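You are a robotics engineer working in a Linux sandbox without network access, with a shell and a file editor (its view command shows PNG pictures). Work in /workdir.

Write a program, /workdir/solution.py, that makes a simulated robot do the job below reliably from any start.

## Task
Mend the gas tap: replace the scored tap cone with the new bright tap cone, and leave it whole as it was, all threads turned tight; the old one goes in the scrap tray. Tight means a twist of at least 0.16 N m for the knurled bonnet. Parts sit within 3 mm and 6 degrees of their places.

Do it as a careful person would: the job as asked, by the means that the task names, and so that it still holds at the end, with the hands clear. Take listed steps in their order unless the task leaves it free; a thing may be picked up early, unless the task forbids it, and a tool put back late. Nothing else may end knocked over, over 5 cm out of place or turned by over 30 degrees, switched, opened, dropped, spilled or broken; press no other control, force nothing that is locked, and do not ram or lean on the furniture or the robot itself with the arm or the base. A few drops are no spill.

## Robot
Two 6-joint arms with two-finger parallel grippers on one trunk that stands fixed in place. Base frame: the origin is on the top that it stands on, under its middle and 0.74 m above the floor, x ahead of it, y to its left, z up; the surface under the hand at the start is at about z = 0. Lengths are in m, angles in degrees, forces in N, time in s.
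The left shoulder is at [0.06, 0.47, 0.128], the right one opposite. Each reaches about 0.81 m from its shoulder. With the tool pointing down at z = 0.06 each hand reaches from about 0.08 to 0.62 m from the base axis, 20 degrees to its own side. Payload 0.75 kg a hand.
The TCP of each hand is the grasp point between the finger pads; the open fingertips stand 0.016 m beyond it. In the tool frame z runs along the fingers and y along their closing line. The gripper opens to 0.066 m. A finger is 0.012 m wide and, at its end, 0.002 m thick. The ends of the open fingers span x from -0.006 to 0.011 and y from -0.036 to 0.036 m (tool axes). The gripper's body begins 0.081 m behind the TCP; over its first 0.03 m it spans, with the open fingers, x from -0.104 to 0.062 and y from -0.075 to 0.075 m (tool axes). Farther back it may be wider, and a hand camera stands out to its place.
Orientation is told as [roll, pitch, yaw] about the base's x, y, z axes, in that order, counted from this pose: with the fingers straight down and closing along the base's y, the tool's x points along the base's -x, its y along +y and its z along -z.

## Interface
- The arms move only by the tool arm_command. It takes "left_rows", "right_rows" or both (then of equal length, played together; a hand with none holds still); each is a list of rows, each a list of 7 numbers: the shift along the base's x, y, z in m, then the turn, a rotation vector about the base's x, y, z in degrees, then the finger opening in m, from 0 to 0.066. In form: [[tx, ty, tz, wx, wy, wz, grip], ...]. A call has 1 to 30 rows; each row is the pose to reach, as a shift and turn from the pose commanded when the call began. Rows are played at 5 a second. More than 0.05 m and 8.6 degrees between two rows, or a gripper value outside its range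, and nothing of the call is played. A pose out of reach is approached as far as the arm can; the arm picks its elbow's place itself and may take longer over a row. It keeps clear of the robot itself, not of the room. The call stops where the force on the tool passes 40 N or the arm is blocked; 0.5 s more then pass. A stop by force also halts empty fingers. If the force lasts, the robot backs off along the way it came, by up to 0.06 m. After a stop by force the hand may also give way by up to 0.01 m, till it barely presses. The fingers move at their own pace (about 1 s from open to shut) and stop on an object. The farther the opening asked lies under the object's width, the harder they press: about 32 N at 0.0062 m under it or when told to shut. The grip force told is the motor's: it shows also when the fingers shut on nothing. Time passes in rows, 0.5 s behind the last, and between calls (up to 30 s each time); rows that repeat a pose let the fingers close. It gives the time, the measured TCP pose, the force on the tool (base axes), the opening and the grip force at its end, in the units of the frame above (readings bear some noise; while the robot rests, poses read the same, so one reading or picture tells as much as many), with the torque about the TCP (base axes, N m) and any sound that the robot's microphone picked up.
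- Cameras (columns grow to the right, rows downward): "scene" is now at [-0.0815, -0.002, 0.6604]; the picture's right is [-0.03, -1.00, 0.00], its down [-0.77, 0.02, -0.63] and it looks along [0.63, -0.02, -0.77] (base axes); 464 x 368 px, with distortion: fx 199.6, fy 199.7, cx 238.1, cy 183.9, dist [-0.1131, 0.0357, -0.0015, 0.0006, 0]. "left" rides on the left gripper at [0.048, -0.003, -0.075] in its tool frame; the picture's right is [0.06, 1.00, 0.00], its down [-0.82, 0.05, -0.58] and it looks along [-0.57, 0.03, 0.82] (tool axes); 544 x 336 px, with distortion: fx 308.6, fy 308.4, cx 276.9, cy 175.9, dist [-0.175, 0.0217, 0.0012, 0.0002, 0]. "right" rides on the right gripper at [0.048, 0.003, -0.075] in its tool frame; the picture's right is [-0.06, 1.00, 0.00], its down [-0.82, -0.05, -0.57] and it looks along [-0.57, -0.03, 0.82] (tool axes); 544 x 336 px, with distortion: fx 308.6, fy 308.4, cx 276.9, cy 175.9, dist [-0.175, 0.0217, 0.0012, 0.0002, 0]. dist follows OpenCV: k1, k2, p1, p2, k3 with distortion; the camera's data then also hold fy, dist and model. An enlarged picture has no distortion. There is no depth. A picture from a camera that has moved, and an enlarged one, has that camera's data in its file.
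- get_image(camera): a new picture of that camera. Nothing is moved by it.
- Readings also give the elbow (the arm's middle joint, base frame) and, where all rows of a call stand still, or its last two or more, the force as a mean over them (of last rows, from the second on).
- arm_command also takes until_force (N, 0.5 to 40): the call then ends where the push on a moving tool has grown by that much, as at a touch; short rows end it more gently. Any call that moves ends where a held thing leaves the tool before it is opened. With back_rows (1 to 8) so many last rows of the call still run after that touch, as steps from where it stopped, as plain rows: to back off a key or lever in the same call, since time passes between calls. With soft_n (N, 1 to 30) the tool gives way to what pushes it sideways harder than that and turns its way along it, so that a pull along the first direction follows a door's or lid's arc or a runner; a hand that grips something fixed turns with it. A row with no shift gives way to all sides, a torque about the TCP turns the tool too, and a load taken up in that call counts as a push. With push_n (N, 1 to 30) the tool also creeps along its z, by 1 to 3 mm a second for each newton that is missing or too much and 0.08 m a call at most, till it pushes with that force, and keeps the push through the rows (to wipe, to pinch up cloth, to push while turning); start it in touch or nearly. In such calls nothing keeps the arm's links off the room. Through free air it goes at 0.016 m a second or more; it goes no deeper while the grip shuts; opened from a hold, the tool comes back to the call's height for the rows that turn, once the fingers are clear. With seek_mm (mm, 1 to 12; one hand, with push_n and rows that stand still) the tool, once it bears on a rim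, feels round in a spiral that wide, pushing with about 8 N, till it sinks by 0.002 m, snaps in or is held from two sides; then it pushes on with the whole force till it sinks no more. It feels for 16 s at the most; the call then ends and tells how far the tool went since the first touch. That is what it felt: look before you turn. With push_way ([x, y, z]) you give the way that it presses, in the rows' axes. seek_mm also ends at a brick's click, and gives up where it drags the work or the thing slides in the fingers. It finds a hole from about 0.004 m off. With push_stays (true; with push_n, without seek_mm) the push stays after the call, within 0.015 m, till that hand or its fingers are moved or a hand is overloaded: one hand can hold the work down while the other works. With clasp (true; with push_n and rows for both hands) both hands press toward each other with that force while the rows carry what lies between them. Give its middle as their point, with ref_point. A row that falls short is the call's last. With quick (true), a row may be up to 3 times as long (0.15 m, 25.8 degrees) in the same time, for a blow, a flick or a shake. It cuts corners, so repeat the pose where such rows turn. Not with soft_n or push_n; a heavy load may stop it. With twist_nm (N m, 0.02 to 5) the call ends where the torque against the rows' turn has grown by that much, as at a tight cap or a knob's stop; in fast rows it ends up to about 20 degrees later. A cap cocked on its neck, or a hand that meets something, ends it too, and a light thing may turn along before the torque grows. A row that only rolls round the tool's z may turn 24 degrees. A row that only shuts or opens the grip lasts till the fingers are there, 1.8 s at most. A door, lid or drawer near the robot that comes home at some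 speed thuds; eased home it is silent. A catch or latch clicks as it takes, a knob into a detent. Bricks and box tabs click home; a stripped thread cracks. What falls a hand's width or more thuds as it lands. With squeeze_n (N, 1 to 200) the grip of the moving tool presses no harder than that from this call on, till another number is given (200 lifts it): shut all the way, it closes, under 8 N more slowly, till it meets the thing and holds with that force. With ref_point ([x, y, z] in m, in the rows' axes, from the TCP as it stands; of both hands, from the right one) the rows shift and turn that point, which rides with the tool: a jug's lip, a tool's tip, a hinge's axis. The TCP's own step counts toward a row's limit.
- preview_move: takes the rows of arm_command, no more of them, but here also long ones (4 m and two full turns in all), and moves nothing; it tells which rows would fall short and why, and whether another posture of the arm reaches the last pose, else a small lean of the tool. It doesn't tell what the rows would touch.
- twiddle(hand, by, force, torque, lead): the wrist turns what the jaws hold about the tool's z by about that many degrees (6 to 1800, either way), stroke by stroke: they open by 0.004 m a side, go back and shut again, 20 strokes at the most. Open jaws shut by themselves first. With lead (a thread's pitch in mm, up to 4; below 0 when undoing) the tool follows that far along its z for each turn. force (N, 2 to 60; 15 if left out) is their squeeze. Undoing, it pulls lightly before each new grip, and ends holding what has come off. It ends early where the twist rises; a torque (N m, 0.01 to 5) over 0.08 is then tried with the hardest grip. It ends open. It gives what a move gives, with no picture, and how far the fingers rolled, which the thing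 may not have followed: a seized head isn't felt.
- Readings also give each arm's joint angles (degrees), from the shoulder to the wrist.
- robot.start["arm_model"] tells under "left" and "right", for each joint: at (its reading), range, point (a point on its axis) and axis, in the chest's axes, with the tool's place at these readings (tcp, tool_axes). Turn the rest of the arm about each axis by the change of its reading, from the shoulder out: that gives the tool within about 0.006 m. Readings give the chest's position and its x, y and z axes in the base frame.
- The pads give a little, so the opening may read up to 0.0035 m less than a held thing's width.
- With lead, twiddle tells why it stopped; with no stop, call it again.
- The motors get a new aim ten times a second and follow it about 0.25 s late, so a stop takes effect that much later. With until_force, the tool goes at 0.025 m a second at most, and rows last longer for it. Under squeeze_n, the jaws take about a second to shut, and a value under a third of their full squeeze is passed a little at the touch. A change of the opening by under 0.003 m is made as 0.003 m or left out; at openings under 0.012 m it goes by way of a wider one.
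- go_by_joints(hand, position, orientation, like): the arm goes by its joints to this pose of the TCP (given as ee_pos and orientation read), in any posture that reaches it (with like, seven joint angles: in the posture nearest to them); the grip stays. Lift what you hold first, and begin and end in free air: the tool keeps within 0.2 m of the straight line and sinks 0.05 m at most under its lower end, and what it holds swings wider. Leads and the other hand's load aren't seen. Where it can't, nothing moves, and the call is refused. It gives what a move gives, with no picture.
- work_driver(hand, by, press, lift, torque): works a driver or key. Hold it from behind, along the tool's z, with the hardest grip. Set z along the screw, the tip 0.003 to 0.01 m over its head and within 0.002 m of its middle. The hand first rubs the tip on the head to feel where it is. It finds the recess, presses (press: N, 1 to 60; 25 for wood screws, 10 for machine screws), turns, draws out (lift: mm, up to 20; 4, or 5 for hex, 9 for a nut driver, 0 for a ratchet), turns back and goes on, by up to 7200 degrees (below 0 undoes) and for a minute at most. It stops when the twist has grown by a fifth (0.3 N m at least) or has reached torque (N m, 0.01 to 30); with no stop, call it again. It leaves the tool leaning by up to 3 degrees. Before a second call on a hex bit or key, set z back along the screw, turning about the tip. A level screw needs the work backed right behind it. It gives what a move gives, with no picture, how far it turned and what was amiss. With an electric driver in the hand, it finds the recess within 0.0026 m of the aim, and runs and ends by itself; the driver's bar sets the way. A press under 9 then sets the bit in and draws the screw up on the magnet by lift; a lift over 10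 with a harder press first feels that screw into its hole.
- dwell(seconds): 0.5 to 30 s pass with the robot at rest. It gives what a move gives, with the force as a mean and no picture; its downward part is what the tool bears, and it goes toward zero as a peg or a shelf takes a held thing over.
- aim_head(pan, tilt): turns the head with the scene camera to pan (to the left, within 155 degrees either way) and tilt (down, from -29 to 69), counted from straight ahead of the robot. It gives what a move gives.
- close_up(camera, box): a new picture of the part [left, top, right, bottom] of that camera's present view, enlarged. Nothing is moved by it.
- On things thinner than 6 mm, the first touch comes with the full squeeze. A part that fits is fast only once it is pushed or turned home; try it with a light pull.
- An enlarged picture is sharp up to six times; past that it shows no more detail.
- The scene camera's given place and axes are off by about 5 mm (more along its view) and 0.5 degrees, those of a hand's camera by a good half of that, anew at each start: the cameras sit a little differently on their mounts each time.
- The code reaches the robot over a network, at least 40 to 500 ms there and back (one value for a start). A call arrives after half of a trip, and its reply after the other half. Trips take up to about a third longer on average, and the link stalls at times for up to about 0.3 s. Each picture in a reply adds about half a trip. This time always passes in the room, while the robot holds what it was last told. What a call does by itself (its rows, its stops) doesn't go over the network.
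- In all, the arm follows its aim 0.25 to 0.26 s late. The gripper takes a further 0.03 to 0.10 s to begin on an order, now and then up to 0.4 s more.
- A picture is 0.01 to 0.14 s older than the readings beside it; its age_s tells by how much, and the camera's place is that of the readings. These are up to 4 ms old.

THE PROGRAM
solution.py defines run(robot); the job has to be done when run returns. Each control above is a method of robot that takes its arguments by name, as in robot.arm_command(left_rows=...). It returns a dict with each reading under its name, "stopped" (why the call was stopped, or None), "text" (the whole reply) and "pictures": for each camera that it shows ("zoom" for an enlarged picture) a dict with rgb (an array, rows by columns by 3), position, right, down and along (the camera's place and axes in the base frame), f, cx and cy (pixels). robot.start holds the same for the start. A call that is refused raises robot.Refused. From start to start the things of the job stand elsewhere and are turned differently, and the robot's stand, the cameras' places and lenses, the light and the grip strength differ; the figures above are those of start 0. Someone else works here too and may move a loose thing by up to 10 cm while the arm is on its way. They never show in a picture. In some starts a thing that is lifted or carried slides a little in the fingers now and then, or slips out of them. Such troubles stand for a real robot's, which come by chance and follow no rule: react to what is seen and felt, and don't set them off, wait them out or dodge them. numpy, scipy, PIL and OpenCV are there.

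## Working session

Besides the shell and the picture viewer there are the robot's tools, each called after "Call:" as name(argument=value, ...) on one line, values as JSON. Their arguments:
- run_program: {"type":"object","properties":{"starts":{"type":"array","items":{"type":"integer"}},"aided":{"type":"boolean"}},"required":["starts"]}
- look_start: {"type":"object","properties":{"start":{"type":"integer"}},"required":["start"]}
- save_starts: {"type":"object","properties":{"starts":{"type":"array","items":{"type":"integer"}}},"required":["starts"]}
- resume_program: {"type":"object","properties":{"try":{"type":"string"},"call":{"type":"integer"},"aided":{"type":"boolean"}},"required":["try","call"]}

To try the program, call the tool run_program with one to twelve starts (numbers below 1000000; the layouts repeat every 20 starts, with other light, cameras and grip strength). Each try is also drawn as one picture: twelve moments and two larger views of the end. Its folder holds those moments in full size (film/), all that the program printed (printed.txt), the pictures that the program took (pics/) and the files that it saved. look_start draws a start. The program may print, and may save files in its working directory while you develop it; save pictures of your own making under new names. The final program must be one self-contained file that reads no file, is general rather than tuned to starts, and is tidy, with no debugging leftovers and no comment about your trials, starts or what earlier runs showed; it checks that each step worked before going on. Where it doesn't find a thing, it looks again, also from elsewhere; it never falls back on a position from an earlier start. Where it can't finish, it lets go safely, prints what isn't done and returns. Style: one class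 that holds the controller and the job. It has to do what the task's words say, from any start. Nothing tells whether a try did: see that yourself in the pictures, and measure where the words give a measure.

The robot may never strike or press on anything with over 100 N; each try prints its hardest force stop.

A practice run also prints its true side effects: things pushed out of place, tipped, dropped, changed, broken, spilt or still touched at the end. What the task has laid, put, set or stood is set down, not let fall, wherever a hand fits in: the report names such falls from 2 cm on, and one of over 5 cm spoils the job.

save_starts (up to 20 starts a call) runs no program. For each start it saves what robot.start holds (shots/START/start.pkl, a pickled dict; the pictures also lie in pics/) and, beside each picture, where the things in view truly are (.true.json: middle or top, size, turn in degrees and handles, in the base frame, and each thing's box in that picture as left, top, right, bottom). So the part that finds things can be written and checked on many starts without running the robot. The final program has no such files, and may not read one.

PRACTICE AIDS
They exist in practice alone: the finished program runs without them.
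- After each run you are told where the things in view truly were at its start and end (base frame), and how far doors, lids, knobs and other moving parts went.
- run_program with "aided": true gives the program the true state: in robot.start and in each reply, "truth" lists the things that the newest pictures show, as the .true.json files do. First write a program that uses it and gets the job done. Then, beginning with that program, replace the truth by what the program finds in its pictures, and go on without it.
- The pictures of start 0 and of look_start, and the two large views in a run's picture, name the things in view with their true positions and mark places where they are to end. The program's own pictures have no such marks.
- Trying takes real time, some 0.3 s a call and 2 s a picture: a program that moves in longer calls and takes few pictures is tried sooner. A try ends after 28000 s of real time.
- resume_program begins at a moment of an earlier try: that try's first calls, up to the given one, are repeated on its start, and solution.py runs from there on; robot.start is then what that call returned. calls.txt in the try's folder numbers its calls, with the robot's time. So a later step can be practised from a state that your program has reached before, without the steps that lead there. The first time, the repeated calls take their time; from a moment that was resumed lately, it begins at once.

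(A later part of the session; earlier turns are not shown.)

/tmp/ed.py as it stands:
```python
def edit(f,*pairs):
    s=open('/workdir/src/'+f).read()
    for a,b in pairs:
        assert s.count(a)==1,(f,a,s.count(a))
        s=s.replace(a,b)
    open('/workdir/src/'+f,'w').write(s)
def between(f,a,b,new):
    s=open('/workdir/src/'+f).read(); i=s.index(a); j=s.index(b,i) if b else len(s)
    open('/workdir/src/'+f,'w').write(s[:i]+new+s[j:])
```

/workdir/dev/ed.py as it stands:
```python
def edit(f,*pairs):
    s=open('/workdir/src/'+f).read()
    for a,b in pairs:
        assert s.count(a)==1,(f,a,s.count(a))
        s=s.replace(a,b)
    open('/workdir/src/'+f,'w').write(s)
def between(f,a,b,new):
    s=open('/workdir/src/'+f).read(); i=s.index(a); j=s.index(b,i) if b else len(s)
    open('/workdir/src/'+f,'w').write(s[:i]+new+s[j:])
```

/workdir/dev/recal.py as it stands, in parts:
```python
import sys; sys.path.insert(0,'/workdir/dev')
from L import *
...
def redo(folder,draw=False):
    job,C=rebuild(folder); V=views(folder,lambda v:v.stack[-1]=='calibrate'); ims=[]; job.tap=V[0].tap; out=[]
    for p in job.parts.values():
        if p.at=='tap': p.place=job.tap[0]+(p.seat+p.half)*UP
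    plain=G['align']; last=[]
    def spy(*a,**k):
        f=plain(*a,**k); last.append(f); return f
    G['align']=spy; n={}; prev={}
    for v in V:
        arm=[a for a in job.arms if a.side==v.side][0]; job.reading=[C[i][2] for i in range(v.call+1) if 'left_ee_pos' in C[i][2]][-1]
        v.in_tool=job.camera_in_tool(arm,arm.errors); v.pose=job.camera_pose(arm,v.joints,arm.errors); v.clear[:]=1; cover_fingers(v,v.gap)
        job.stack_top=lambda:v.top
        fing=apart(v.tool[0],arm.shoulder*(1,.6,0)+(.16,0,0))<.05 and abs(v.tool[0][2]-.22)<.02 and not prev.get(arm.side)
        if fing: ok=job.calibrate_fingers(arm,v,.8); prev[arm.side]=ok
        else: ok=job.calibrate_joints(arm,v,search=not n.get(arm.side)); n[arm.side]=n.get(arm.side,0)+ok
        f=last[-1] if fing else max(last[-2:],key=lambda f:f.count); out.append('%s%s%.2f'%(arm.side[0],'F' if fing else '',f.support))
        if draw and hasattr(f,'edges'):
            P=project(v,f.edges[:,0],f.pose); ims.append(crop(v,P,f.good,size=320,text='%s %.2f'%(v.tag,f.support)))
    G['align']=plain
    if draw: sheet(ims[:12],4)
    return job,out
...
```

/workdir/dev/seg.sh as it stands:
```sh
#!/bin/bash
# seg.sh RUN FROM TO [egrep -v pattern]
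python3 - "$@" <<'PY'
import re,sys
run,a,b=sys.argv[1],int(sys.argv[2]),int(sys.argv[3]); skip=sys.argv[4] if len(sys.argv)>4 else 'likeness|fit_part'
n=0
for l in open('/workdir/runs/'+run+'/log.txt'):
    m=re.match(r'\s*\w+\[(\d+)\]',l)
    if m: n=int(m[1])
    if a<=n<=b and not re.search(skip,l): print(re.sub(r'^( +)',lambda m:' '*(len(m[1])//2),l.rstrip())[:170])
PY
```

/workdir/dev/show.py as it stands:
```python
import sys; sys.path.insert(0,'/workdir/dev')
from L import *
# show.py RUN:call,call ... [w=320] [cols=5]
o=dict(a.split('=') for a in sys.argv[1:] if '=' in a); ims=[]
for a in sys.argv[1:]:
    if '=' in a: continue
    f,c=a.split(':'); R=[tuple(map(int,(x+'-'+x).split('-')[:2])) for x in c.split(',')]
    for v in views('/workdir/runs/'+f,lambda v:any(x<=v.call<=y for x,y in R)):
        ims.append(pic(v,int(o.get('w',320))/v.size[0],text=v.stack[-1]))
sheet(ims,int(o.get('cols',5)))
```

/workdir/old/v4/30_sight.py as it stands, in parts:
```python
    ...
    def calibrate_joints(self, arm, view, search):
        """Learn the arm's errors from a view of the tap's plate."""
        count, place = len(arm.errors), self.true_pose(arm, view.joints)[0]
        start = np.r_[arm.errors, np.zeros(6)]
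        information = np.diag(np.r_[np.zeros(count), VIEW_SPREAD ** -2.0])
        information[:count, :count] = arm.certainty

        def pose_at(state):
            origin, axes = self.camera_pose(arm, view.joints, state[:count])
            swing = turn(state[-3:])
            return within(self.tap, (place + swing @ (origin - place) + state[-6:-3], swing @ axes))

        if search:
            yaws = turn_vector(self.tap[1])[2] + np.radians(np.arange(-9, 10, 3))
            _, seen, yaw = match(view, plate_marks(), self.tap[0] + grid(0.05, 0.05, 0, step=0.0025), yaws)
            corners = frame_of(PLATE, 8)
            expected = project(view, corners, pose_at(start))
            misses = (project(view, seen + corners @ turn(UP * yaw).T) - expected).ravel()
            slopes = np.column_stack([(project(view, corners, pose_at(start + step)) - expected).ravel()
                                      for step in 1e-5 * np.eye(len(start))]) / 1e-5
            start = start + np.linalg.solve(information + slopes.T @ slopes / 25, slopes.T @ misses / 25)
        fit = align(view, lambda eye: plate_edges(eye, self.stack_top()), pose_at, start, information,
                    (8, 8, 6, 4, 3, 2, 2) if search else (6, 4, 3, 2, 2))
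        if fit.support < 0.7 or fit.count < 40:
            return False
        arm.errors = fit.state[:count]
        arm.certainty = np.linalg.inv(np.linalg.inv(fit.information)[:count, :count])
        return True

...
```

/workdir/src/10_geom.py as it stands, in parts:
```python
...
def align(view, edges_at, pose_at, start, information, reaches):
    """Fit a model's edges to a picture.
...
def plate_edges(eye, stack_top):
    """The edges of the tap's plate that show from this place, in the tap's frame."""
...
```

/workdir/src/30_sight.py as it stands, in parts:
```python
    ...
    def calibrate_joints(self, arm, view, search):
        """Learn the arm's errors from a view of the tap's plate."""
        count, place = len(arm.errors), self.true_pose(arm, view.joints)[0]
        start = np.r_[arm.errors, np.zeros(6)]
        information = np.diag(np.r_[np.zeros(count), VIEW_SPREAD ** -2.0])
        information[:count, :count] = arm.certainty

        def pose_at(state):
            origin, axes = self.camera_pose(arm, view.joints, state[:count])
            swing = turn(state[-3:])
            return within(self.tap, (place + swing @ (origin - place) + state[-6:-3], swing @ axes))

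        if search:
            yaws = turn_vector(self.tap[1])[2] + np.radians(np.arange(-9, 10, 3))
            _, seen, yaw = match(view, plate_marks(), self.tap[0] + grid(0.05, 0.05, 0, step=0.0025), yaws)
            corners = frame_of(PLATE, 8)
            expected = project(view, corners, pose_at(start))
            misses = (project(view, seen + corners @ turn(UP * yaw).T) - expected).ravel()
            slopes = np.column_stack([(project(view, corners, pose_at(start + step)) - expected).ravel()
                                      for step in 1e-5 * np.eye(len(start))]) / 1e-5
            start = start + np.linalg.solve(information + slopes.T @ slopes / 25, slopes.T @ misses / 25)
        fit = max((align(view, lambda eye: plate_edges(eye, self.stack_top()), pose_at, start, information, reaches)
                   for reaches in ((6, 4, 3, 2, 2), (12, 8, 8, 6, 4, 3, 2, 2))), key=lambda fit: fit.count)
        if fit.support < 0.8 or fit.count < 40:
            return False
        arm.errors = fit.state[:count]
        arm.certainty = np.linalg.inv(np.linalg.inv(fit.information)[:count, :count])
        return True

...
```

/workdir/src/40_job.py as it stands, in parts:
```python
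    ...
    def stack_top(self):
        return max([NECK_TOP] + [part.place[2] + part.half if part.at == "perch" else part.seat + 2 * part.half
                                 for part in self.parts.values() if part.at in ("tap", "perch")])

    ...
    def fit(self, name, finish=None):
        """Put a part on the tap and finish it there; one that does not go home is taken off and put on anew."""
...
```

```bash
cd /workdir && cat > /tmp/e7.py <<'E'
import sys; sys.path.insert(0,'/workdir/dev')
from ed import edit, between
edit('30_sight.py',
('''        fit = max((align(view, lambda eye: plate_edges(eye, self.stack_top()), pose_at, start, information, reaches)
                   for reaches in ((6, 4, 3, 2, 2), (12, 8, 8, 6, 4, 3, 2, 2))), key=lambda fit: fit.count)
''','''        fit = align(view, lambda eye: plate_edges(eye, self.stack_top()), pose_at, start, information,
                    (8, 8, 6, 4, 3, 2, 2) if search else (6, 4, 3, 2, 2))
'''))
E
python3 /tmp/e7.py; sed -i 's/f=last\[-1\] if fing else max(last\[-2:\],key=lambda f:f.count); out/f=last[-1]; out/' dev/recal.py; dev/seg.sh 035_start13 408 470 'likeness|\.align|fit_part|settle|roll|press\[|is_clear|let_go' | cut -c1-165 | head -48
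```

```text
bring[408] spring tap -> None t=590
 plan[408] spring tap -> hold right c0.0 yaw17 lean0>-0 open45 tap s0
 take[408] spring hold right c0.0 yaw17 lean0>-0 open45 tap s0 -> False
  approach[408] spring hold right c0.0 yaw17 lean0>-0 open45 tap s0 -> False
   sight[409] r spring (409.5,-360.3,5.7) 0.3 -> True | truth-est (3.7,2.8,0.7) tilt 0/0 yaw -142.0/-0
    .identify fit 0.66/38 score 1.07 (408.2,-360.6,6.3) s0 y118
   measure[411] r spring -> False | truth-est (-60.3,-8.2,0.7) tilt 0/0 yaw -126.0/-0
    .locate None
   give_up[412] spring hold right c0.0 yaw17 lean0>-0 open45 tap s0 -> False
    slide[413] r (408.5,-362.0,87.1) -> None | tcp (409.3,-362.0,86.8) tilt 0.1 F [0, 0, -4] Mz 0.00 gap 44.9
 find[418] spring -> None | truth-est (3.5,1.6,0.6) tilt 0/0 yaw -126.0/-0
  .spot_part [(149.0,-168.0,0.0) (182.0,-241.5,0.0) (254.0,-141.0,0.0) (212.0,-270.0,0.0)]
  .identify fit 0.76/16 score 0.79 (150.0,-164.9,8.4) s90 y-96
  .identify fit 0.88/15 score 0.41 (180.0,-237.8,6.0) s0 y-177
  .identify fit 0.94/17 score 0.22 (243.8,-144.2,8.4) s90 y96
  .identify fit 0.69/24 score 0.08 (212.7,-270.9,8.4) s90 y-72
  .spot_part [(147.5,-165.0,0.0) (248.0,-147.0,0.0) (173.0,-165.0,0.0)]
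  .identify fit 0.75/15 score 0.68 (149.1,-164.6,8.3) s90 y-96
  .identify fit 0.83/15 score 0.24 (244.4,-144.1,8.4) s90 y96
  .identify fit 0.65/11 score 0.43 (159.0,-161.4,8.4) s90 y-60
  .spot_part []
  .spot_part [(348.0,-372.0,0.0) (510.0,-136.0,0.0)]
  .identify fit 0.83/34 score 0.69 (346.6,-371.7,8.4) s90 y-48
  .identify fit 0.42/18 score 0.17 (513.5,-134.6,6.2) s0 y154
  .spot_part [(505.5,-121.5,0.0) (441.0,-135.0,0.0)]
  .identify fit 0.42/18 score 0.20 (510.3,-134.1,6.0) s0 y-4
  .identify fit 0.47/7 score 0.10 (429.7,-138.6,8.5) s90 y-120
  .spot_part []
  go_and_look[425] (150.0,-164.9,8.4) -> r
  sight[426] r spring (150.0,-164.9,8.4) 0.3 -> False | truth-est (-60.3,-8.2,0.7) tilt 0/0 yaw -126.0/-0
   .identify fit 0.14/8 score 0.00 (138.9,-176.4,6.0) s0 y-108
  scan[427] r spring (150.0,-164.9,8.4) 0.5 -> False
   .spot_part [(240.0,-104.9,0.0) (228.0,-238.4,0.0) (207.0,-260.9,0.0) (201.0,-287.9,0.0)]
   sight[428] r spring (240.0,-104.9,0.0) 0.5 -> False
    .identify fit 0.31/10 score 0.04 (239.1,-107.1,8.5) s90 y-60
   sight[429] r spring (228.0,-238.4,0.0) 0.5 -> False
    .identify fit 0.43/18 score 0.11 (220.0,-246.7,8.3) s90 y-60
   sight[430] r spring (207.0,-260.9,0.0) 0.5 -> False
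    .identify fit 0.56/18 score 0.14 (209.7,-260.7,8.4) s90 y132
   sight[431] r spring (201.0,-287.9,0.0) 0.5 -> False
    .identify fit 0.29/9 score 0.07 (195.2,-282.3,8.4) s90 y120
  go_and_look[432] (346.6,-371.7,8.4) -> r
  sight[433] r spring (346.6,-371.7,8.4) 0.3 -> True | truth-est (3.5,1.6,0.6) tilt 0/0 yaw -126.0/-0
   .identify fit 0.68/39 score 1.14 (344.4,-370.4,6.4) s0 y-16
 plan[434] spring tap -> hold right c0.7 yaw-26 lean0>0 open45 tap s0
 take[434] spring hold right c0.7 yaw-26 lean0>0 open45 tap s0 -> True
  approach[434] spring hold right c0.7 yaw-26 lean0>0 open45 tap s0 -> True
   sight[435] r spring (344.4,-370.4,6.4) 0.3 -> True | truth-est (3.2,2.3,0.7) tilt 0/0 yaw -126.0/-0
```

```bash
cd /workdir && cat dev/plantest.py | head -30; cat dev/state.py; python3 dev/show.py 034_start10:423 w=400 cols=1
```

```text
from L import *
import time
from multiprocessing import Pool
def job_for(n):
    f=glob.glob('/workdir/runs/029_start%d'%n)[0]
    st=pickle.load(open('/workdir/shots/%d/start.pkl'%n,'rb'))
    job=TapRepair(SimpleNamespace(start=st))
    S=pickle.load(open(f+'/states.pkl','rb')); d,_=pickle.loads(S[min(S)])
    job.tap,job.tray,job.leaflet,job.free=d['tap'],d['tray'],d['leaflet'],d['free']; job.main=[a for a in job.arms if a.side==d['main'].side][0]
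    for p in job.parts.values():
        if p.at=='tap': p.place=job.tap[0]+(p.seat+p.half)*UP
    c=job.parts['new cone']; c.place=d['parts']['new cone'].place+c.half*UP; c.seen=True
    return job
def one(seed):
    rng=np.random.default_rng(seed); n=int(rng.choice([1,2,3,4,5,6,7,8,10,11,12,13])); job=job_for(n)
    order=['knob','bonnet','spindle','spring','old cone']; k=rng.integers(5); name=order[k]
    for o in order[:k]:
        p=job.parts[o]; p.place=job.places_on('table',job.main,p)[0]+p.half*UP; p.at='table'
    part=job.parts[name]; spot=job.places_on('table',job.main,part)[0]; part.at='table'
    while True:
        foot=job.tap[0]+rng.uniform(0,1)*(spot-job.tap[0])+rng.normal(0,.06,3)*FLAT
        part.axes=stance(rng.uniform(0,6.28),rng.choice(part.rests[1:])); part.place=foot+rest_height(part,part.axes)*UP
        H=part_hull(part,(part.place,part.axes),0)
        if min(box_distance(H,*b).min() for b in job.obstacles(part,False))>0 and job.ground_at(foot)[0]==0: break
    out='%2d %-8s s%3.0f at %s dplate %3.0f:'%(n,name,slant_of(part.axes)/DEGREE,(foot-job.tap[0])[:2]*1e3,1e3*box_distance(H,*job.tap,PLATE).min()); t0=time.time()
    for step in range(6):
        try: h=job.plan(part,'table')
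        except RuntimeError: return False,out+' NONE world %s finite holds %d'%(foot[:2]*1e3,sum(h.cost<1e9 for a in job.arms for h in job.holds_for(a,part,slant_of(part.axes)))),step,time.time()-t0
        place,yaw,lean=h.station; it=within((place,tool_axes(yaw,lean)),(part.place,part.axes))
        g=job.best_goal(h.arm,part,it,job.places_on('table',h.arm,part),h.slant)
# state.py FOLDER CALL -> writes dev/blob.py with the job's state after that call
import pickle,sys,base64,zlib
S=pickle.load(open(sys.argv[1]+'/states.pkl','rb')); c=int(sys.argv[2])
assert c in S, sorted(S)
open('/workdir/dev/blob.py','w').write('STATE_CALL = %d\nSTATE_BLOB = %r\n'%(c,base64.b64encode(zlib.compress(S[c]))))
```

View /tmp/m.png

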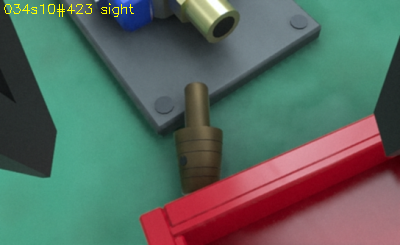

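```bash
cd /workdir; ls; wc -l src/*; cat src/00_head.py; cat src/15_part.py
```

```text
__pycache__
dev
final.sh
last.sh
mk.sh
mont.py
old
pics
runs
shots
solution.py
src
start0
tab.py
   95 src/00_head.py
  327 src/10_geom.py
  267 src/15_part.py
  305 src/20_arm.py
  317 src/30_sight.py
  487 src/40_job.py
    4 src/90_run.py.txt
 1802 total
"""Mend a gas tap: strip it, change the cone and build it up again."""
import contextlib
import functools
import itertools
import math
from types import SimpleNamespace

import cv2
import numpy as np
from scipy.spatial.transform import Rotation

MM = 1e-3
DEGREE = math.pi / 180
UP = np.array([0.0, 0.0, 1.0])
FLAT = np.array([1.0, 1.0, 0.0])

# ---- the robot

TOOL_DOWN = np.diag([-1.0, 1.0, -1.0])
JOINTS = [0, 1, 3, 4, 5, 6]
OPEN = 0.066
PINCH = np.array([2.0, 0.0, 8.0]) * MM  # where a part lies on the pads, in the tool frame
FINGERTIPS = np.array([(-4.0, 0.0, 16.0), (11.0, 0.0, 16.0)]) * MM
LEANS = np.radians([0, 12, 18, 24, 30, 36])
TIPPING_LEANS = np.radians(np.arange(-52, 66, 4))  # for tipping a fallen part up
TWISTS = np.radians(np.arange(-120, 121, 15))
STRAIGHTEST_ELBOW = 17 * DEGREE
OUT_OF_REACH = "out of reach"

# How far each joint rests from its aim: its sag under weight, and its play through friction.
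JOINT_LAG = np.radians([(0, 0.04), (-1.1, 1.1), (-0.25, 0.3), (0, 0), (0, 0.03), (0, 0)])
JOINT_LAG_SPREAD = np.radians([(0.15, 0.01), (0.5, 0.25), (0.4, 0.03), (0.15, 0), (0.3, 0), (0.15, 0)])
# The least step that is asked of each joint, onward and against its last way.
JOINT_GRAIN = np.radians([0.03, 0.05, 0.05, 0.05, 0.06, 0.2])
JOINT_GRAIN_BACK = np.radians([0.03, 0.15, 0.15, 0.05, 0.06, 0.2])

# Spread of an arm's unknown errors: joint zeros, camera shift, camera turn, place of its foot.
ARM_SPREAD = np.r_[np.radians([1.5, 1.0, 1.0, 3.0, 3.0, 3.0]), [3 * MM, 2.5 * MM, 4 * MM],
                   np.radians([0.3] * 3), [8 * MM] * 2]
# What these leave unexplained in a single view: shift and turn of the tool.
VIEW_SPREAD = np.r_[[0.3 * MM] * 3, np.radians([0.05] * 3)]

# ---- colours

# Colour mixes that grow outward across an edge; ANY takes a change of any kind.
ANY = (0.0, 0.0, 0.0)
BRIGHTER = (0.5, 0.5, 0.5)
GREENER = (-1.0, 2.0, -1.0)
LESS_RED = (-1.0, 1.0, 0.0)

# Ranges of red against green, of blue against green, and of brightness against the mat's.
TINTS = dict(
    mat=((-0.7, -0.14), (-0.4, 0.01), (0.2, 3)),
    red=((0.16, 1), (-0.4, 0.5), (0.15, 9)),
    blue=((-0.8, 0.05), (0.13, 1), (0.15, 9)),
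    slate=((-0.14, 0.1), (-0.1, 0.13), (0.15, 1.2)),
    paper=((-0.08, 0.08), (-0.1, 0.08), (0.8, 9)),
    glare=((-0.08, 0.08), (-0.1, 0.08), (1.6, 9)),
    steel=((-0.15, 0.08), (-0.1, 0.13), (0.4, 9)),
    brass=((-0.12, 0.25), (-0.7, 0.01), (0.55, 9)),
    brown=((-0.08, 0.3), (-0.5, -0.05), (0.2, 1.2)))

# ---- the things

TABLE = np.array([0.33, 0.0, 0.0])  # the middle of what the arms reach
TILES = [TABLE + (x, y, 0) for x in (-0.16, 0.12) for y in (-0.3, 0, 0.3)]
PASSAGE = np.array([9.7, 12.3]) * MM  # radius and height of the mouth of a cone's cross hole
PLATE = np.array([50.0, 75.0, 8.0]) * MM  # half length, half width, thickness
NECK_TOP = 0.067
# The clamp's jaws and the pipes on the plate, as boxes from the table up with these half sides.
FITTINGS = np.array([(50.0, 30.0, 42.0), (15.0, 64.0, 42.0)]) * MM
TRAY = np.array([80.0, 65.0, 35.0]) * MM  # half length, half width, height
TRAY_FLOOR = 0.006
LEAFLET_SLOPE = 25 * DEGREE
THREAD_LENGTH = 4.5 * MM
THREAD_TURN = 1080 * DEGREE
STROKE = 160 * DEGREE  # the wrist rolls this far either way
TIGHT = 0.33  # N m

# The round parts, in mm from their foot: profile and sharp rims as (radius, height), the bores in
# foot and top, the height at which the pads take them, that of their foot on the tap, and the slants
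# in degrees at which they can rest on a table.
CONE = dict(profile=[(7.4, 0), (10.8, 26), (5.4, 26), (5.4, 46.5), (4.5, 48)], rims=[(7.4, 0), (10.8, 26), (4.5, 48)],
            bores=(0, 0), pinch=41, seat=44, rests=(0, 84))
PARTS = {
    "knob": dict(profile=[(18, 0), (18, 18.8), (15.4, 22)], rims=[(18, 0), (18, 18.8), (15.4, 22)],
                 bores=(5, 0), pinch=13, seat=116, rests=(0, 87, 180), tint="red", shiny=False),
    "bonnet": dict(profile=[(20, 0), (20, 39)], rims=[(20, 0), (20, 39)],
                   bores=(17, 4.6), pinch=20, seat=60, rests=(0, 90, 180), tint="steel", shiny=True),
    "spindle": dict(profile=[(11, 0), (11, 12), (3.9, 12), (3.9, 44), (3, 46)], rims=[(11, 0), (11, 12), (3, 46)],
                    bores=(7, 0), pinch=29, seat=83, rests=(0, 102), tint="brass", shiny=True),
    "spring": dict(profile=[(7.9, 0), (8.4, 1), (8.4, 11), (7.9, 12)], rims=[(8.4, 1), (8.4, 11), (-6.9, 0.5), (-6.9, 11)],
                   bores=(6.9, 6.9), pinch=11, seat=70, rests=(0, 90), tint="steel", shiny=False),
    "old cone": dict(CONE, tint="brown", shiny=False),
    "new cone": dict(CONE, tint="brass", shiny=True)}


# -------------------------------------------------------------------- the round parts
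# A part's frame has its origin in the part's middle and its z along the axis, toward the top.

def make_part(name, profile, rims, bores, pinch, seat, rests, tint, shiny):
    half = profile[-1][1] / 2 * MM
    profile, pinch = np.array(profile) * MM - (0, half), pinch * MM - half
    return SimpleNamespace(
        name=name, profile=profile, rims=np.array(rims) * MM - (0, half), bores=np.array(bores) * MM, half=half,
        radius=profile[:, 0].max(), pinch=pinch, width=2 * np.interp(pinch, profile[:, 1], profile[:, 0]),
        seat=seat * MM, rests=np.radians(rests), tint=tint, shiny=shiny,
        at="table" if name == "new cone" else "tap", place=None, axes=np.eye(3), seen=name != "new cone", failed=[])


def lies(axes):
    return abs(axes[2, 2]) < 0.7


def stands(axes):
    return axes[2, 2] >= 0.7


def crosswise(axes):
    """Whether a part with these axes in the tool frame is held by its two ends."""
    return abs(axes[1, 2]) > 0.7


def width_in(part, axes):
    """What the fingers span of a part that has these axes in the tool frame."""
    return 2 * part.half if crosswise(axes) else part.width


def rest_height(part, axes):
    """How far the part's middle lies above its lowest point."""
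    slant = slant_of(axes)
    return (part.profile @ (math.sin(slant), -math.cos(slant))).max()


def part_hull(part, pose, margin):
    rings = [(radius + margin) * circle(12) + height * (1 + margin / part.half) * UP for radius, height in part.profile]
    return pose[0] + np.concatenate(rings) @ pose[1].T


def behind_part(part, eye, points):
    """Whether the part hides these points from the eye, all in the part's frame."""
    steps = points[:, None] + unit(eye - points)[:, None] * np.arange(1, 60, 1.5)[:, None] * MM
    heights = part.profile[:, 1] + 1e-7 * np.arange(len(part.profile))
    radius = np.interp(steps[..., 2], heights, part.profile[:, 0], left=0, right=0)
    off_axis = np.hypot(steps[..., 0], steps[..., 1])
    return ((off_axis < radius - 0.15 * MM) & (off_axis > part.bores.min() + 0.15 * MM)).any(1)


def beside(part, eye, edges, distance):
    """Points this far outside of the edges as the eye sees them, and whether they are clear of the part."""
    sight = unit(eye - edges[:, 0])
    across = unit(np.cross(sight, edges[:, 1]))
    points = edges[:, 0] + distance * across * np.sign((across * edges[:, 2]).sum(1))[:, None]
    return points, ~behind_part(part, eye, points - 0.03 * unit(eye - points))


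def rim_edge(radius, height):
    edges = edge_circle((0, 0, height), radius, ANY, 12 + round(abs(radius) / (0.5 * MM)))
    edges[:, 2, 2] = np.sign(height + 5 * MM)
    return edges


def facing_end(part, eye):
    """The end that this eye sees well: 0 for the foot, 1 for the top, or None."""
    return int(eye[2] > 0) if abs(eye[2]) - part.half > 0.2 * np.linalg.norm(eye) else None


def part_edges(part, eye):
    """The rims and the outline of a part that show from this place, in the part's frame."""
    edges = [rim_edge(*rim) for rim in part.rims]
    toward = unit(eye * FLAT)
    for (low_radius, low), (high_radius, high) in zip(part.profile, part.profile[1:]):
        if high - low < 5 * MM:
            continue
        slope = (high_radius - low_radius) / (high - low)
        cosine = (low_radius + slope * (eye[2] - low)) / max(np.linalg.norm(eye[:2]), 1e-6)
        if abs(cosine) < 0.95:
            for side in (-1, 1):
                outward = cosine * toward + side * math.sqrt(1 - cosine ** 2) * np.cross(UP, toward)
                edges.append(edge_line(low_radius * outward + low * UP, high_radius * outward + high * UP,
                                       outward, ANY, round((high - low) / (2 * MM))))
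    edges = np.concatenate(edges)
    edges = edges[~behind_part(part, eye, edges[:, 0])]
    if part.name in ("knob", "spring"):  # their inner edges are too faint or too many
        edges = edges[beside(part, eye, edges, 0.7 * MM)[1]]
        edges[:, 3] = LESS_RED if part.tint == "red" else ANY
    end = facing_end(part, eye)
    if end is None or part.bores[end] in (0, part.bores[1 - end]):
        return edges
    return np.concatenate([edges, rim_edge(part.bores[end], (2 * end - 1) * part.half)])


def part_marks(part, axes, eye):
    """Points in a part's own colour and points around it, for an eye at this offset from its middle."""
    eye, outward = axes.T @ eye, circle(12)
    corners = np.concatenate([[(part.bores[0], -part.half)], part.profile, [(part.bores[1], part.half)]])
    points, normals = [], []
    for start, end in zip(corners, corners[1:]):
        count, way = math.ceil(np.linalg.norm(end - start) / (4 * MM)), unit(end - start)
        for radius, height in start + (np.arange(count)[:, None] + 0.5) / count * (end - start):
            points.append(radius * outward + height * UP)
            normals.append(way[1] * outward - way[0] * UP)
    points, normals = np.concatenate(points), np.concatenate(normals)
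    sight = unit(eye - points)
    facing = (sight * normals).sum(1)
    mirrors_mat = (2 * facing[:, None] * normals - sight) @ axes[2] < 0.2
    points = points[(facing > 0.3) & ~behind_part(part, eye, points) & ~(part.shiny & mirrors_mat)]
    around, clear = beside(part, eye, part_edges(part, eye)[::2], 3 * MM)
    return points @ axes.T, around[clear] @ axes.T


def fit_part(view, part, pose, spread, camera=None, reaches=(10, 6, 4, 3, 2)):
    """Refine a part's pose by its edges; spread tells how free it is to shift and turn along each axis."""
    def moved(state):
        return pose[0] + state[:3], turn(state[3:]) @ pose[1]

    fit = align(view, lambda eye: part_edges(part, eye), lambda state: within(moved(state), camera or view.pose),
                np.zeros(6), np.diag(np.maximum(spread, 1e-5) ** -2.0), reaches)
    fit.place, fit.axes = moved(fit.state)
    return fit


def freedom(part, axes, shift):
    """The spread for fitting a part that rests with these axes; a lying spring's outline does not tell its yaw."""
    return shift, shift, MM, 0, 0, 0.15 * (lies(axes) and part.name != "spring")


def likeness(view, part, fit):
    """How well a fit agrees with the picture, by edges and by colour."""
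    own = part_marks(part, fit.axes, view.pose[0] - fit.place)[0]
    return fit.support * min(1.0, 0.4 + share_of(view, part.tint, fit.place + own))


def outline_scores(view, part, pose, shifts):
    """For each shift of a part, how much of its outline lies on edges."""
    camera = within(pose, view.pose)
    return edge_scores(view, part_edges(part, camera[0]), camera, shifts @ pose[1], in_pixels(view, camera, 0.8 * MM))


def locate(view, part):
    """The fit of a resting part at its place, or else close by, or None."""
    shifts = grid(7 * MM, 7 * MM, 0, step=0.7 * MM)
    shift = shifts[outline_scores(view, part, (part.place, part.axes), shifts).argmax()]
    here, near = (fit_part(view, part, (place, part.axes), freedom(part, part.axes, 2 * MM)) for place in (part.place, part.place + shift))
    if likeness(view, part, near) > max(0.45, likeness(view, part, here) + (0.35 if part.name == "spring" else 0.15)):
        return near
    return here if likeness(view, part, here) > 0.25 else None


def fit_held(view, part, up):
    """The fit, in the tool frame, of a held part that may have slid down between the pads."""
    (origin, axes), fits = part.in_tool, []
    clear = part.name != "spring"  # the coil's outline does not tell a shift across from one down
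    for sunk in np.arange(0, min(2 * part.half, 0.03), 4 * MM):
        spread = np.array([3 * MM * clear, 0.3 * MM + 0.1 * sunk, 3 * MM, 3 * sunk * clear, 0.06 * clear, 0])
        fits += [fit_part(view, part, (origin - sunk * up + (across * clear, 0, 0), axes), spread, view.in_tool)
                 for across in (0, 4 * MM, -4 * MM)]
    return max(fits, key=lambda fit: fit.support - min(0.2, 20 * np.linalg.norm(fit.place - origin)))


def stances(slants, step):
    """Axes at these slants, their yaw in such steps."""
    return [stance(yaw, slant) for slant in slants
            for yaw in (np.arange(0, 2 * math.pi, step) if math.sin(slant) > 0.3 else [0.0])]


def in_pixels(view, camera, length):
    """A length at the origin as the camera sees it; a pixel at least."""
    return max(1.0, length * view.focal[0] / np.linalg.norm(camera[0]))


def bore_evidence(view, part, pose):
    """From -1 to 1: whether the end that faces the camera has its own bore and not that of the other end."""
    camera = within(pose, view.pose)
    end = facing_end(part, camera[0])
    if end is None:
        return 0.0
    shifts, width = grid(1.2 * MM, 1.2 * MM, 0, step=0.4 * MM), in_pixels(view, camera, 0.4 * MM)
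    own, other = (edge_scores(view, rim_edge(bore, (2 * end - 1) * part.half), camera, shifts, width).max() if bore else 0.35
                  for bore in (part.bores[end], part.bores[1 - end]))
    return own - other


def coil_evidence(view, part, pose):
    """From -1 to 1: whether the stripes on a spring run the way its coils do."""
    camera = within(pose, view.pose)
    coils = np.concatenate([edge_circle(height * UP, part.radius - 0.7 * MM, ANY, 36) for height in np.arange(-4.5, 5, 0.5) * MM])
    coils = coils[coils[:, 2] @ unit(camera[0] * FLAT) > 0.3]
    coils[:, 2] = UP
    pixels, normals = edge_normals(view, coils, camera)
    across, along = (np.sum((sample(view.image, pixels + way) - sample(view.image, pixels - way)) ** 2) + 40 * len(pixels)
                     for way in (normals, normals[:, ::-1] * (1, -1)))
    return (across - along) / (across + along)


def evidence(view, part, pose):
    """A factor around 1 for how well the inner pattern of a part shows."""
    if part.name == "spring":
        return 0.65 + 1.55 * max(coil_evidence(view, part, pose), -0.3)
    return 1 + 0.6 * bore_evidence(view, part, pose) if part.name in ("knob", "bonnet") else 1.0


def colour_score(view, part, places, axes, ground):
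    """How well the part's colour, and the ground's around it, show at each of these places."""
    own, around = part_marks(part, axes, view.pose[0] - places.reshape(-1, 3).mean(0))
    return share_of(view, part.tint, places[..., None, :] + own) * share_of(view, ground, places[..., None, :] + around)


def spot_part(view, part, centre, reach, ground_at):
    """Points of the ground around a centre where something has the part's colour and size."""
    tile, found, chosen = grid(0.015, 0.015, 0, step=0.003), [], []
    tiles = centre * FLAT + grid(reach, reach, 0, step=0.03)
    for foot in tiles[share_of(view, part.tint, tiles[:, None] + tile + part.half * UP) > 0.03]:
        height, ground = ground_at(foot)
        for axes in stances(part.rests, 45 * DEGREE):
            scores = colour_score(view, part, foot + tile + (height + rest_height(part, axes)) * UP, axes, ground)
            telling = 1.0 if ground == "mat" else 0.5  # the other grounds are coloured much like the parts
            found.append((telling * scores.max(), foot + tile[scores >= 0.98 * scores.max()].mean(0)))
    for score, foot in sorted(found, key=lambda entry: -entry[0]):
        if score > 0.1 and len(chosen) < 4 and all(apart(foot, other) > 0.025 for other in chosen):
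            chosen.append(foot)
    return chosen


def best_fit(view, part, foot, slants, height, ground):
    """The fit, with a score, that tells best how the part rests at one of these slants near a point of the ground."""
    shifts, found, fits = grid(0.012, 0.012, 0, step=1.2 * MM), [], []
    for axes in stances(slants, 12 * DEGREE):
        middle = foot + (height + rest_height(part, axes)) * UP
        scores = outline_scores(view, part, (middle, axes), shifts) ** 2 * colour_score(view, part, middle + shifts, axes, ground)
        place = middle + shifts[scores.argmax()]
        found.append((scores.max() * evidence(view, part, (place, axes)), place, axes))
    for _, place, axes in sorted(found, key=lambda entry: -entry[0])[:6]:
        fit = fit_part(view, part, (place, axes), freedom(part, axes, 3 * MM), reaches=(6, 4, 3, 2))
        fit.score = fit.support * colour_score(view, part, fit.place, fit.axes, ground) * evidence(view, part, (fit.place, fit.axes))
        fits.append(fit)
    return max(fits, key=lambda fit: fit.score)


def identify(view, part, foot, ground_at):
    """The best fit of a loose part near a point; beside a step in the ground, it may also lean on that."""
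    fit = best_fit(view, part, foot, part.rests, *ground_at(foot))
    if fit.score > 0.55 or part.name == "spring" or len({ground_at(point) for point in foot + 0.025 * circle(8)}) == 1:
        return fit
    leaning = best_fit(view, part, foot, part.rests[1] + np.radians([-40, -25, -12, 15]), *ground_at(foot))
    leaning.score *= 0.85
    return leaning if leaning.score > fit.score else fit


def passage_of(view, part, place):
    """The yaw of an upright cone's cross hole, where it shows as a dark spot on the taper."""
    facing, (off_axis, height) = yaw_of(view.pose[0] - place), PASSAGE
    spots = grid(56, 7, step=1) * (DEGREE, 0.5 * MM) + (facing, height - part.half)

    def light(radius):
        yaws, heights = spots[:, :1] + radius * circle(12)[:, 0] / off_axis, spots[:, 1:] + radius * circle(12)[:, 1]
        points = np.stack([off_axis * np.cos(yaws), off_axis * np.sin(yaws), heights], -1)
        return sample(view.image, project(view, place + points)).sum(-1) + 1

    contrast = 1 - (light(0.6 * MM) + light(1.2 * MM)).mean(1) / 2 / np.percentile(light(3.5 * MM), 30, axis=1)
    yaw = spots[contrast >= contrast.max() - 0.1, 0].mean()
    return yaw if contrast.max() > 0.3 and abs(yaw - facing) < 48 * DEGREE else None
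```

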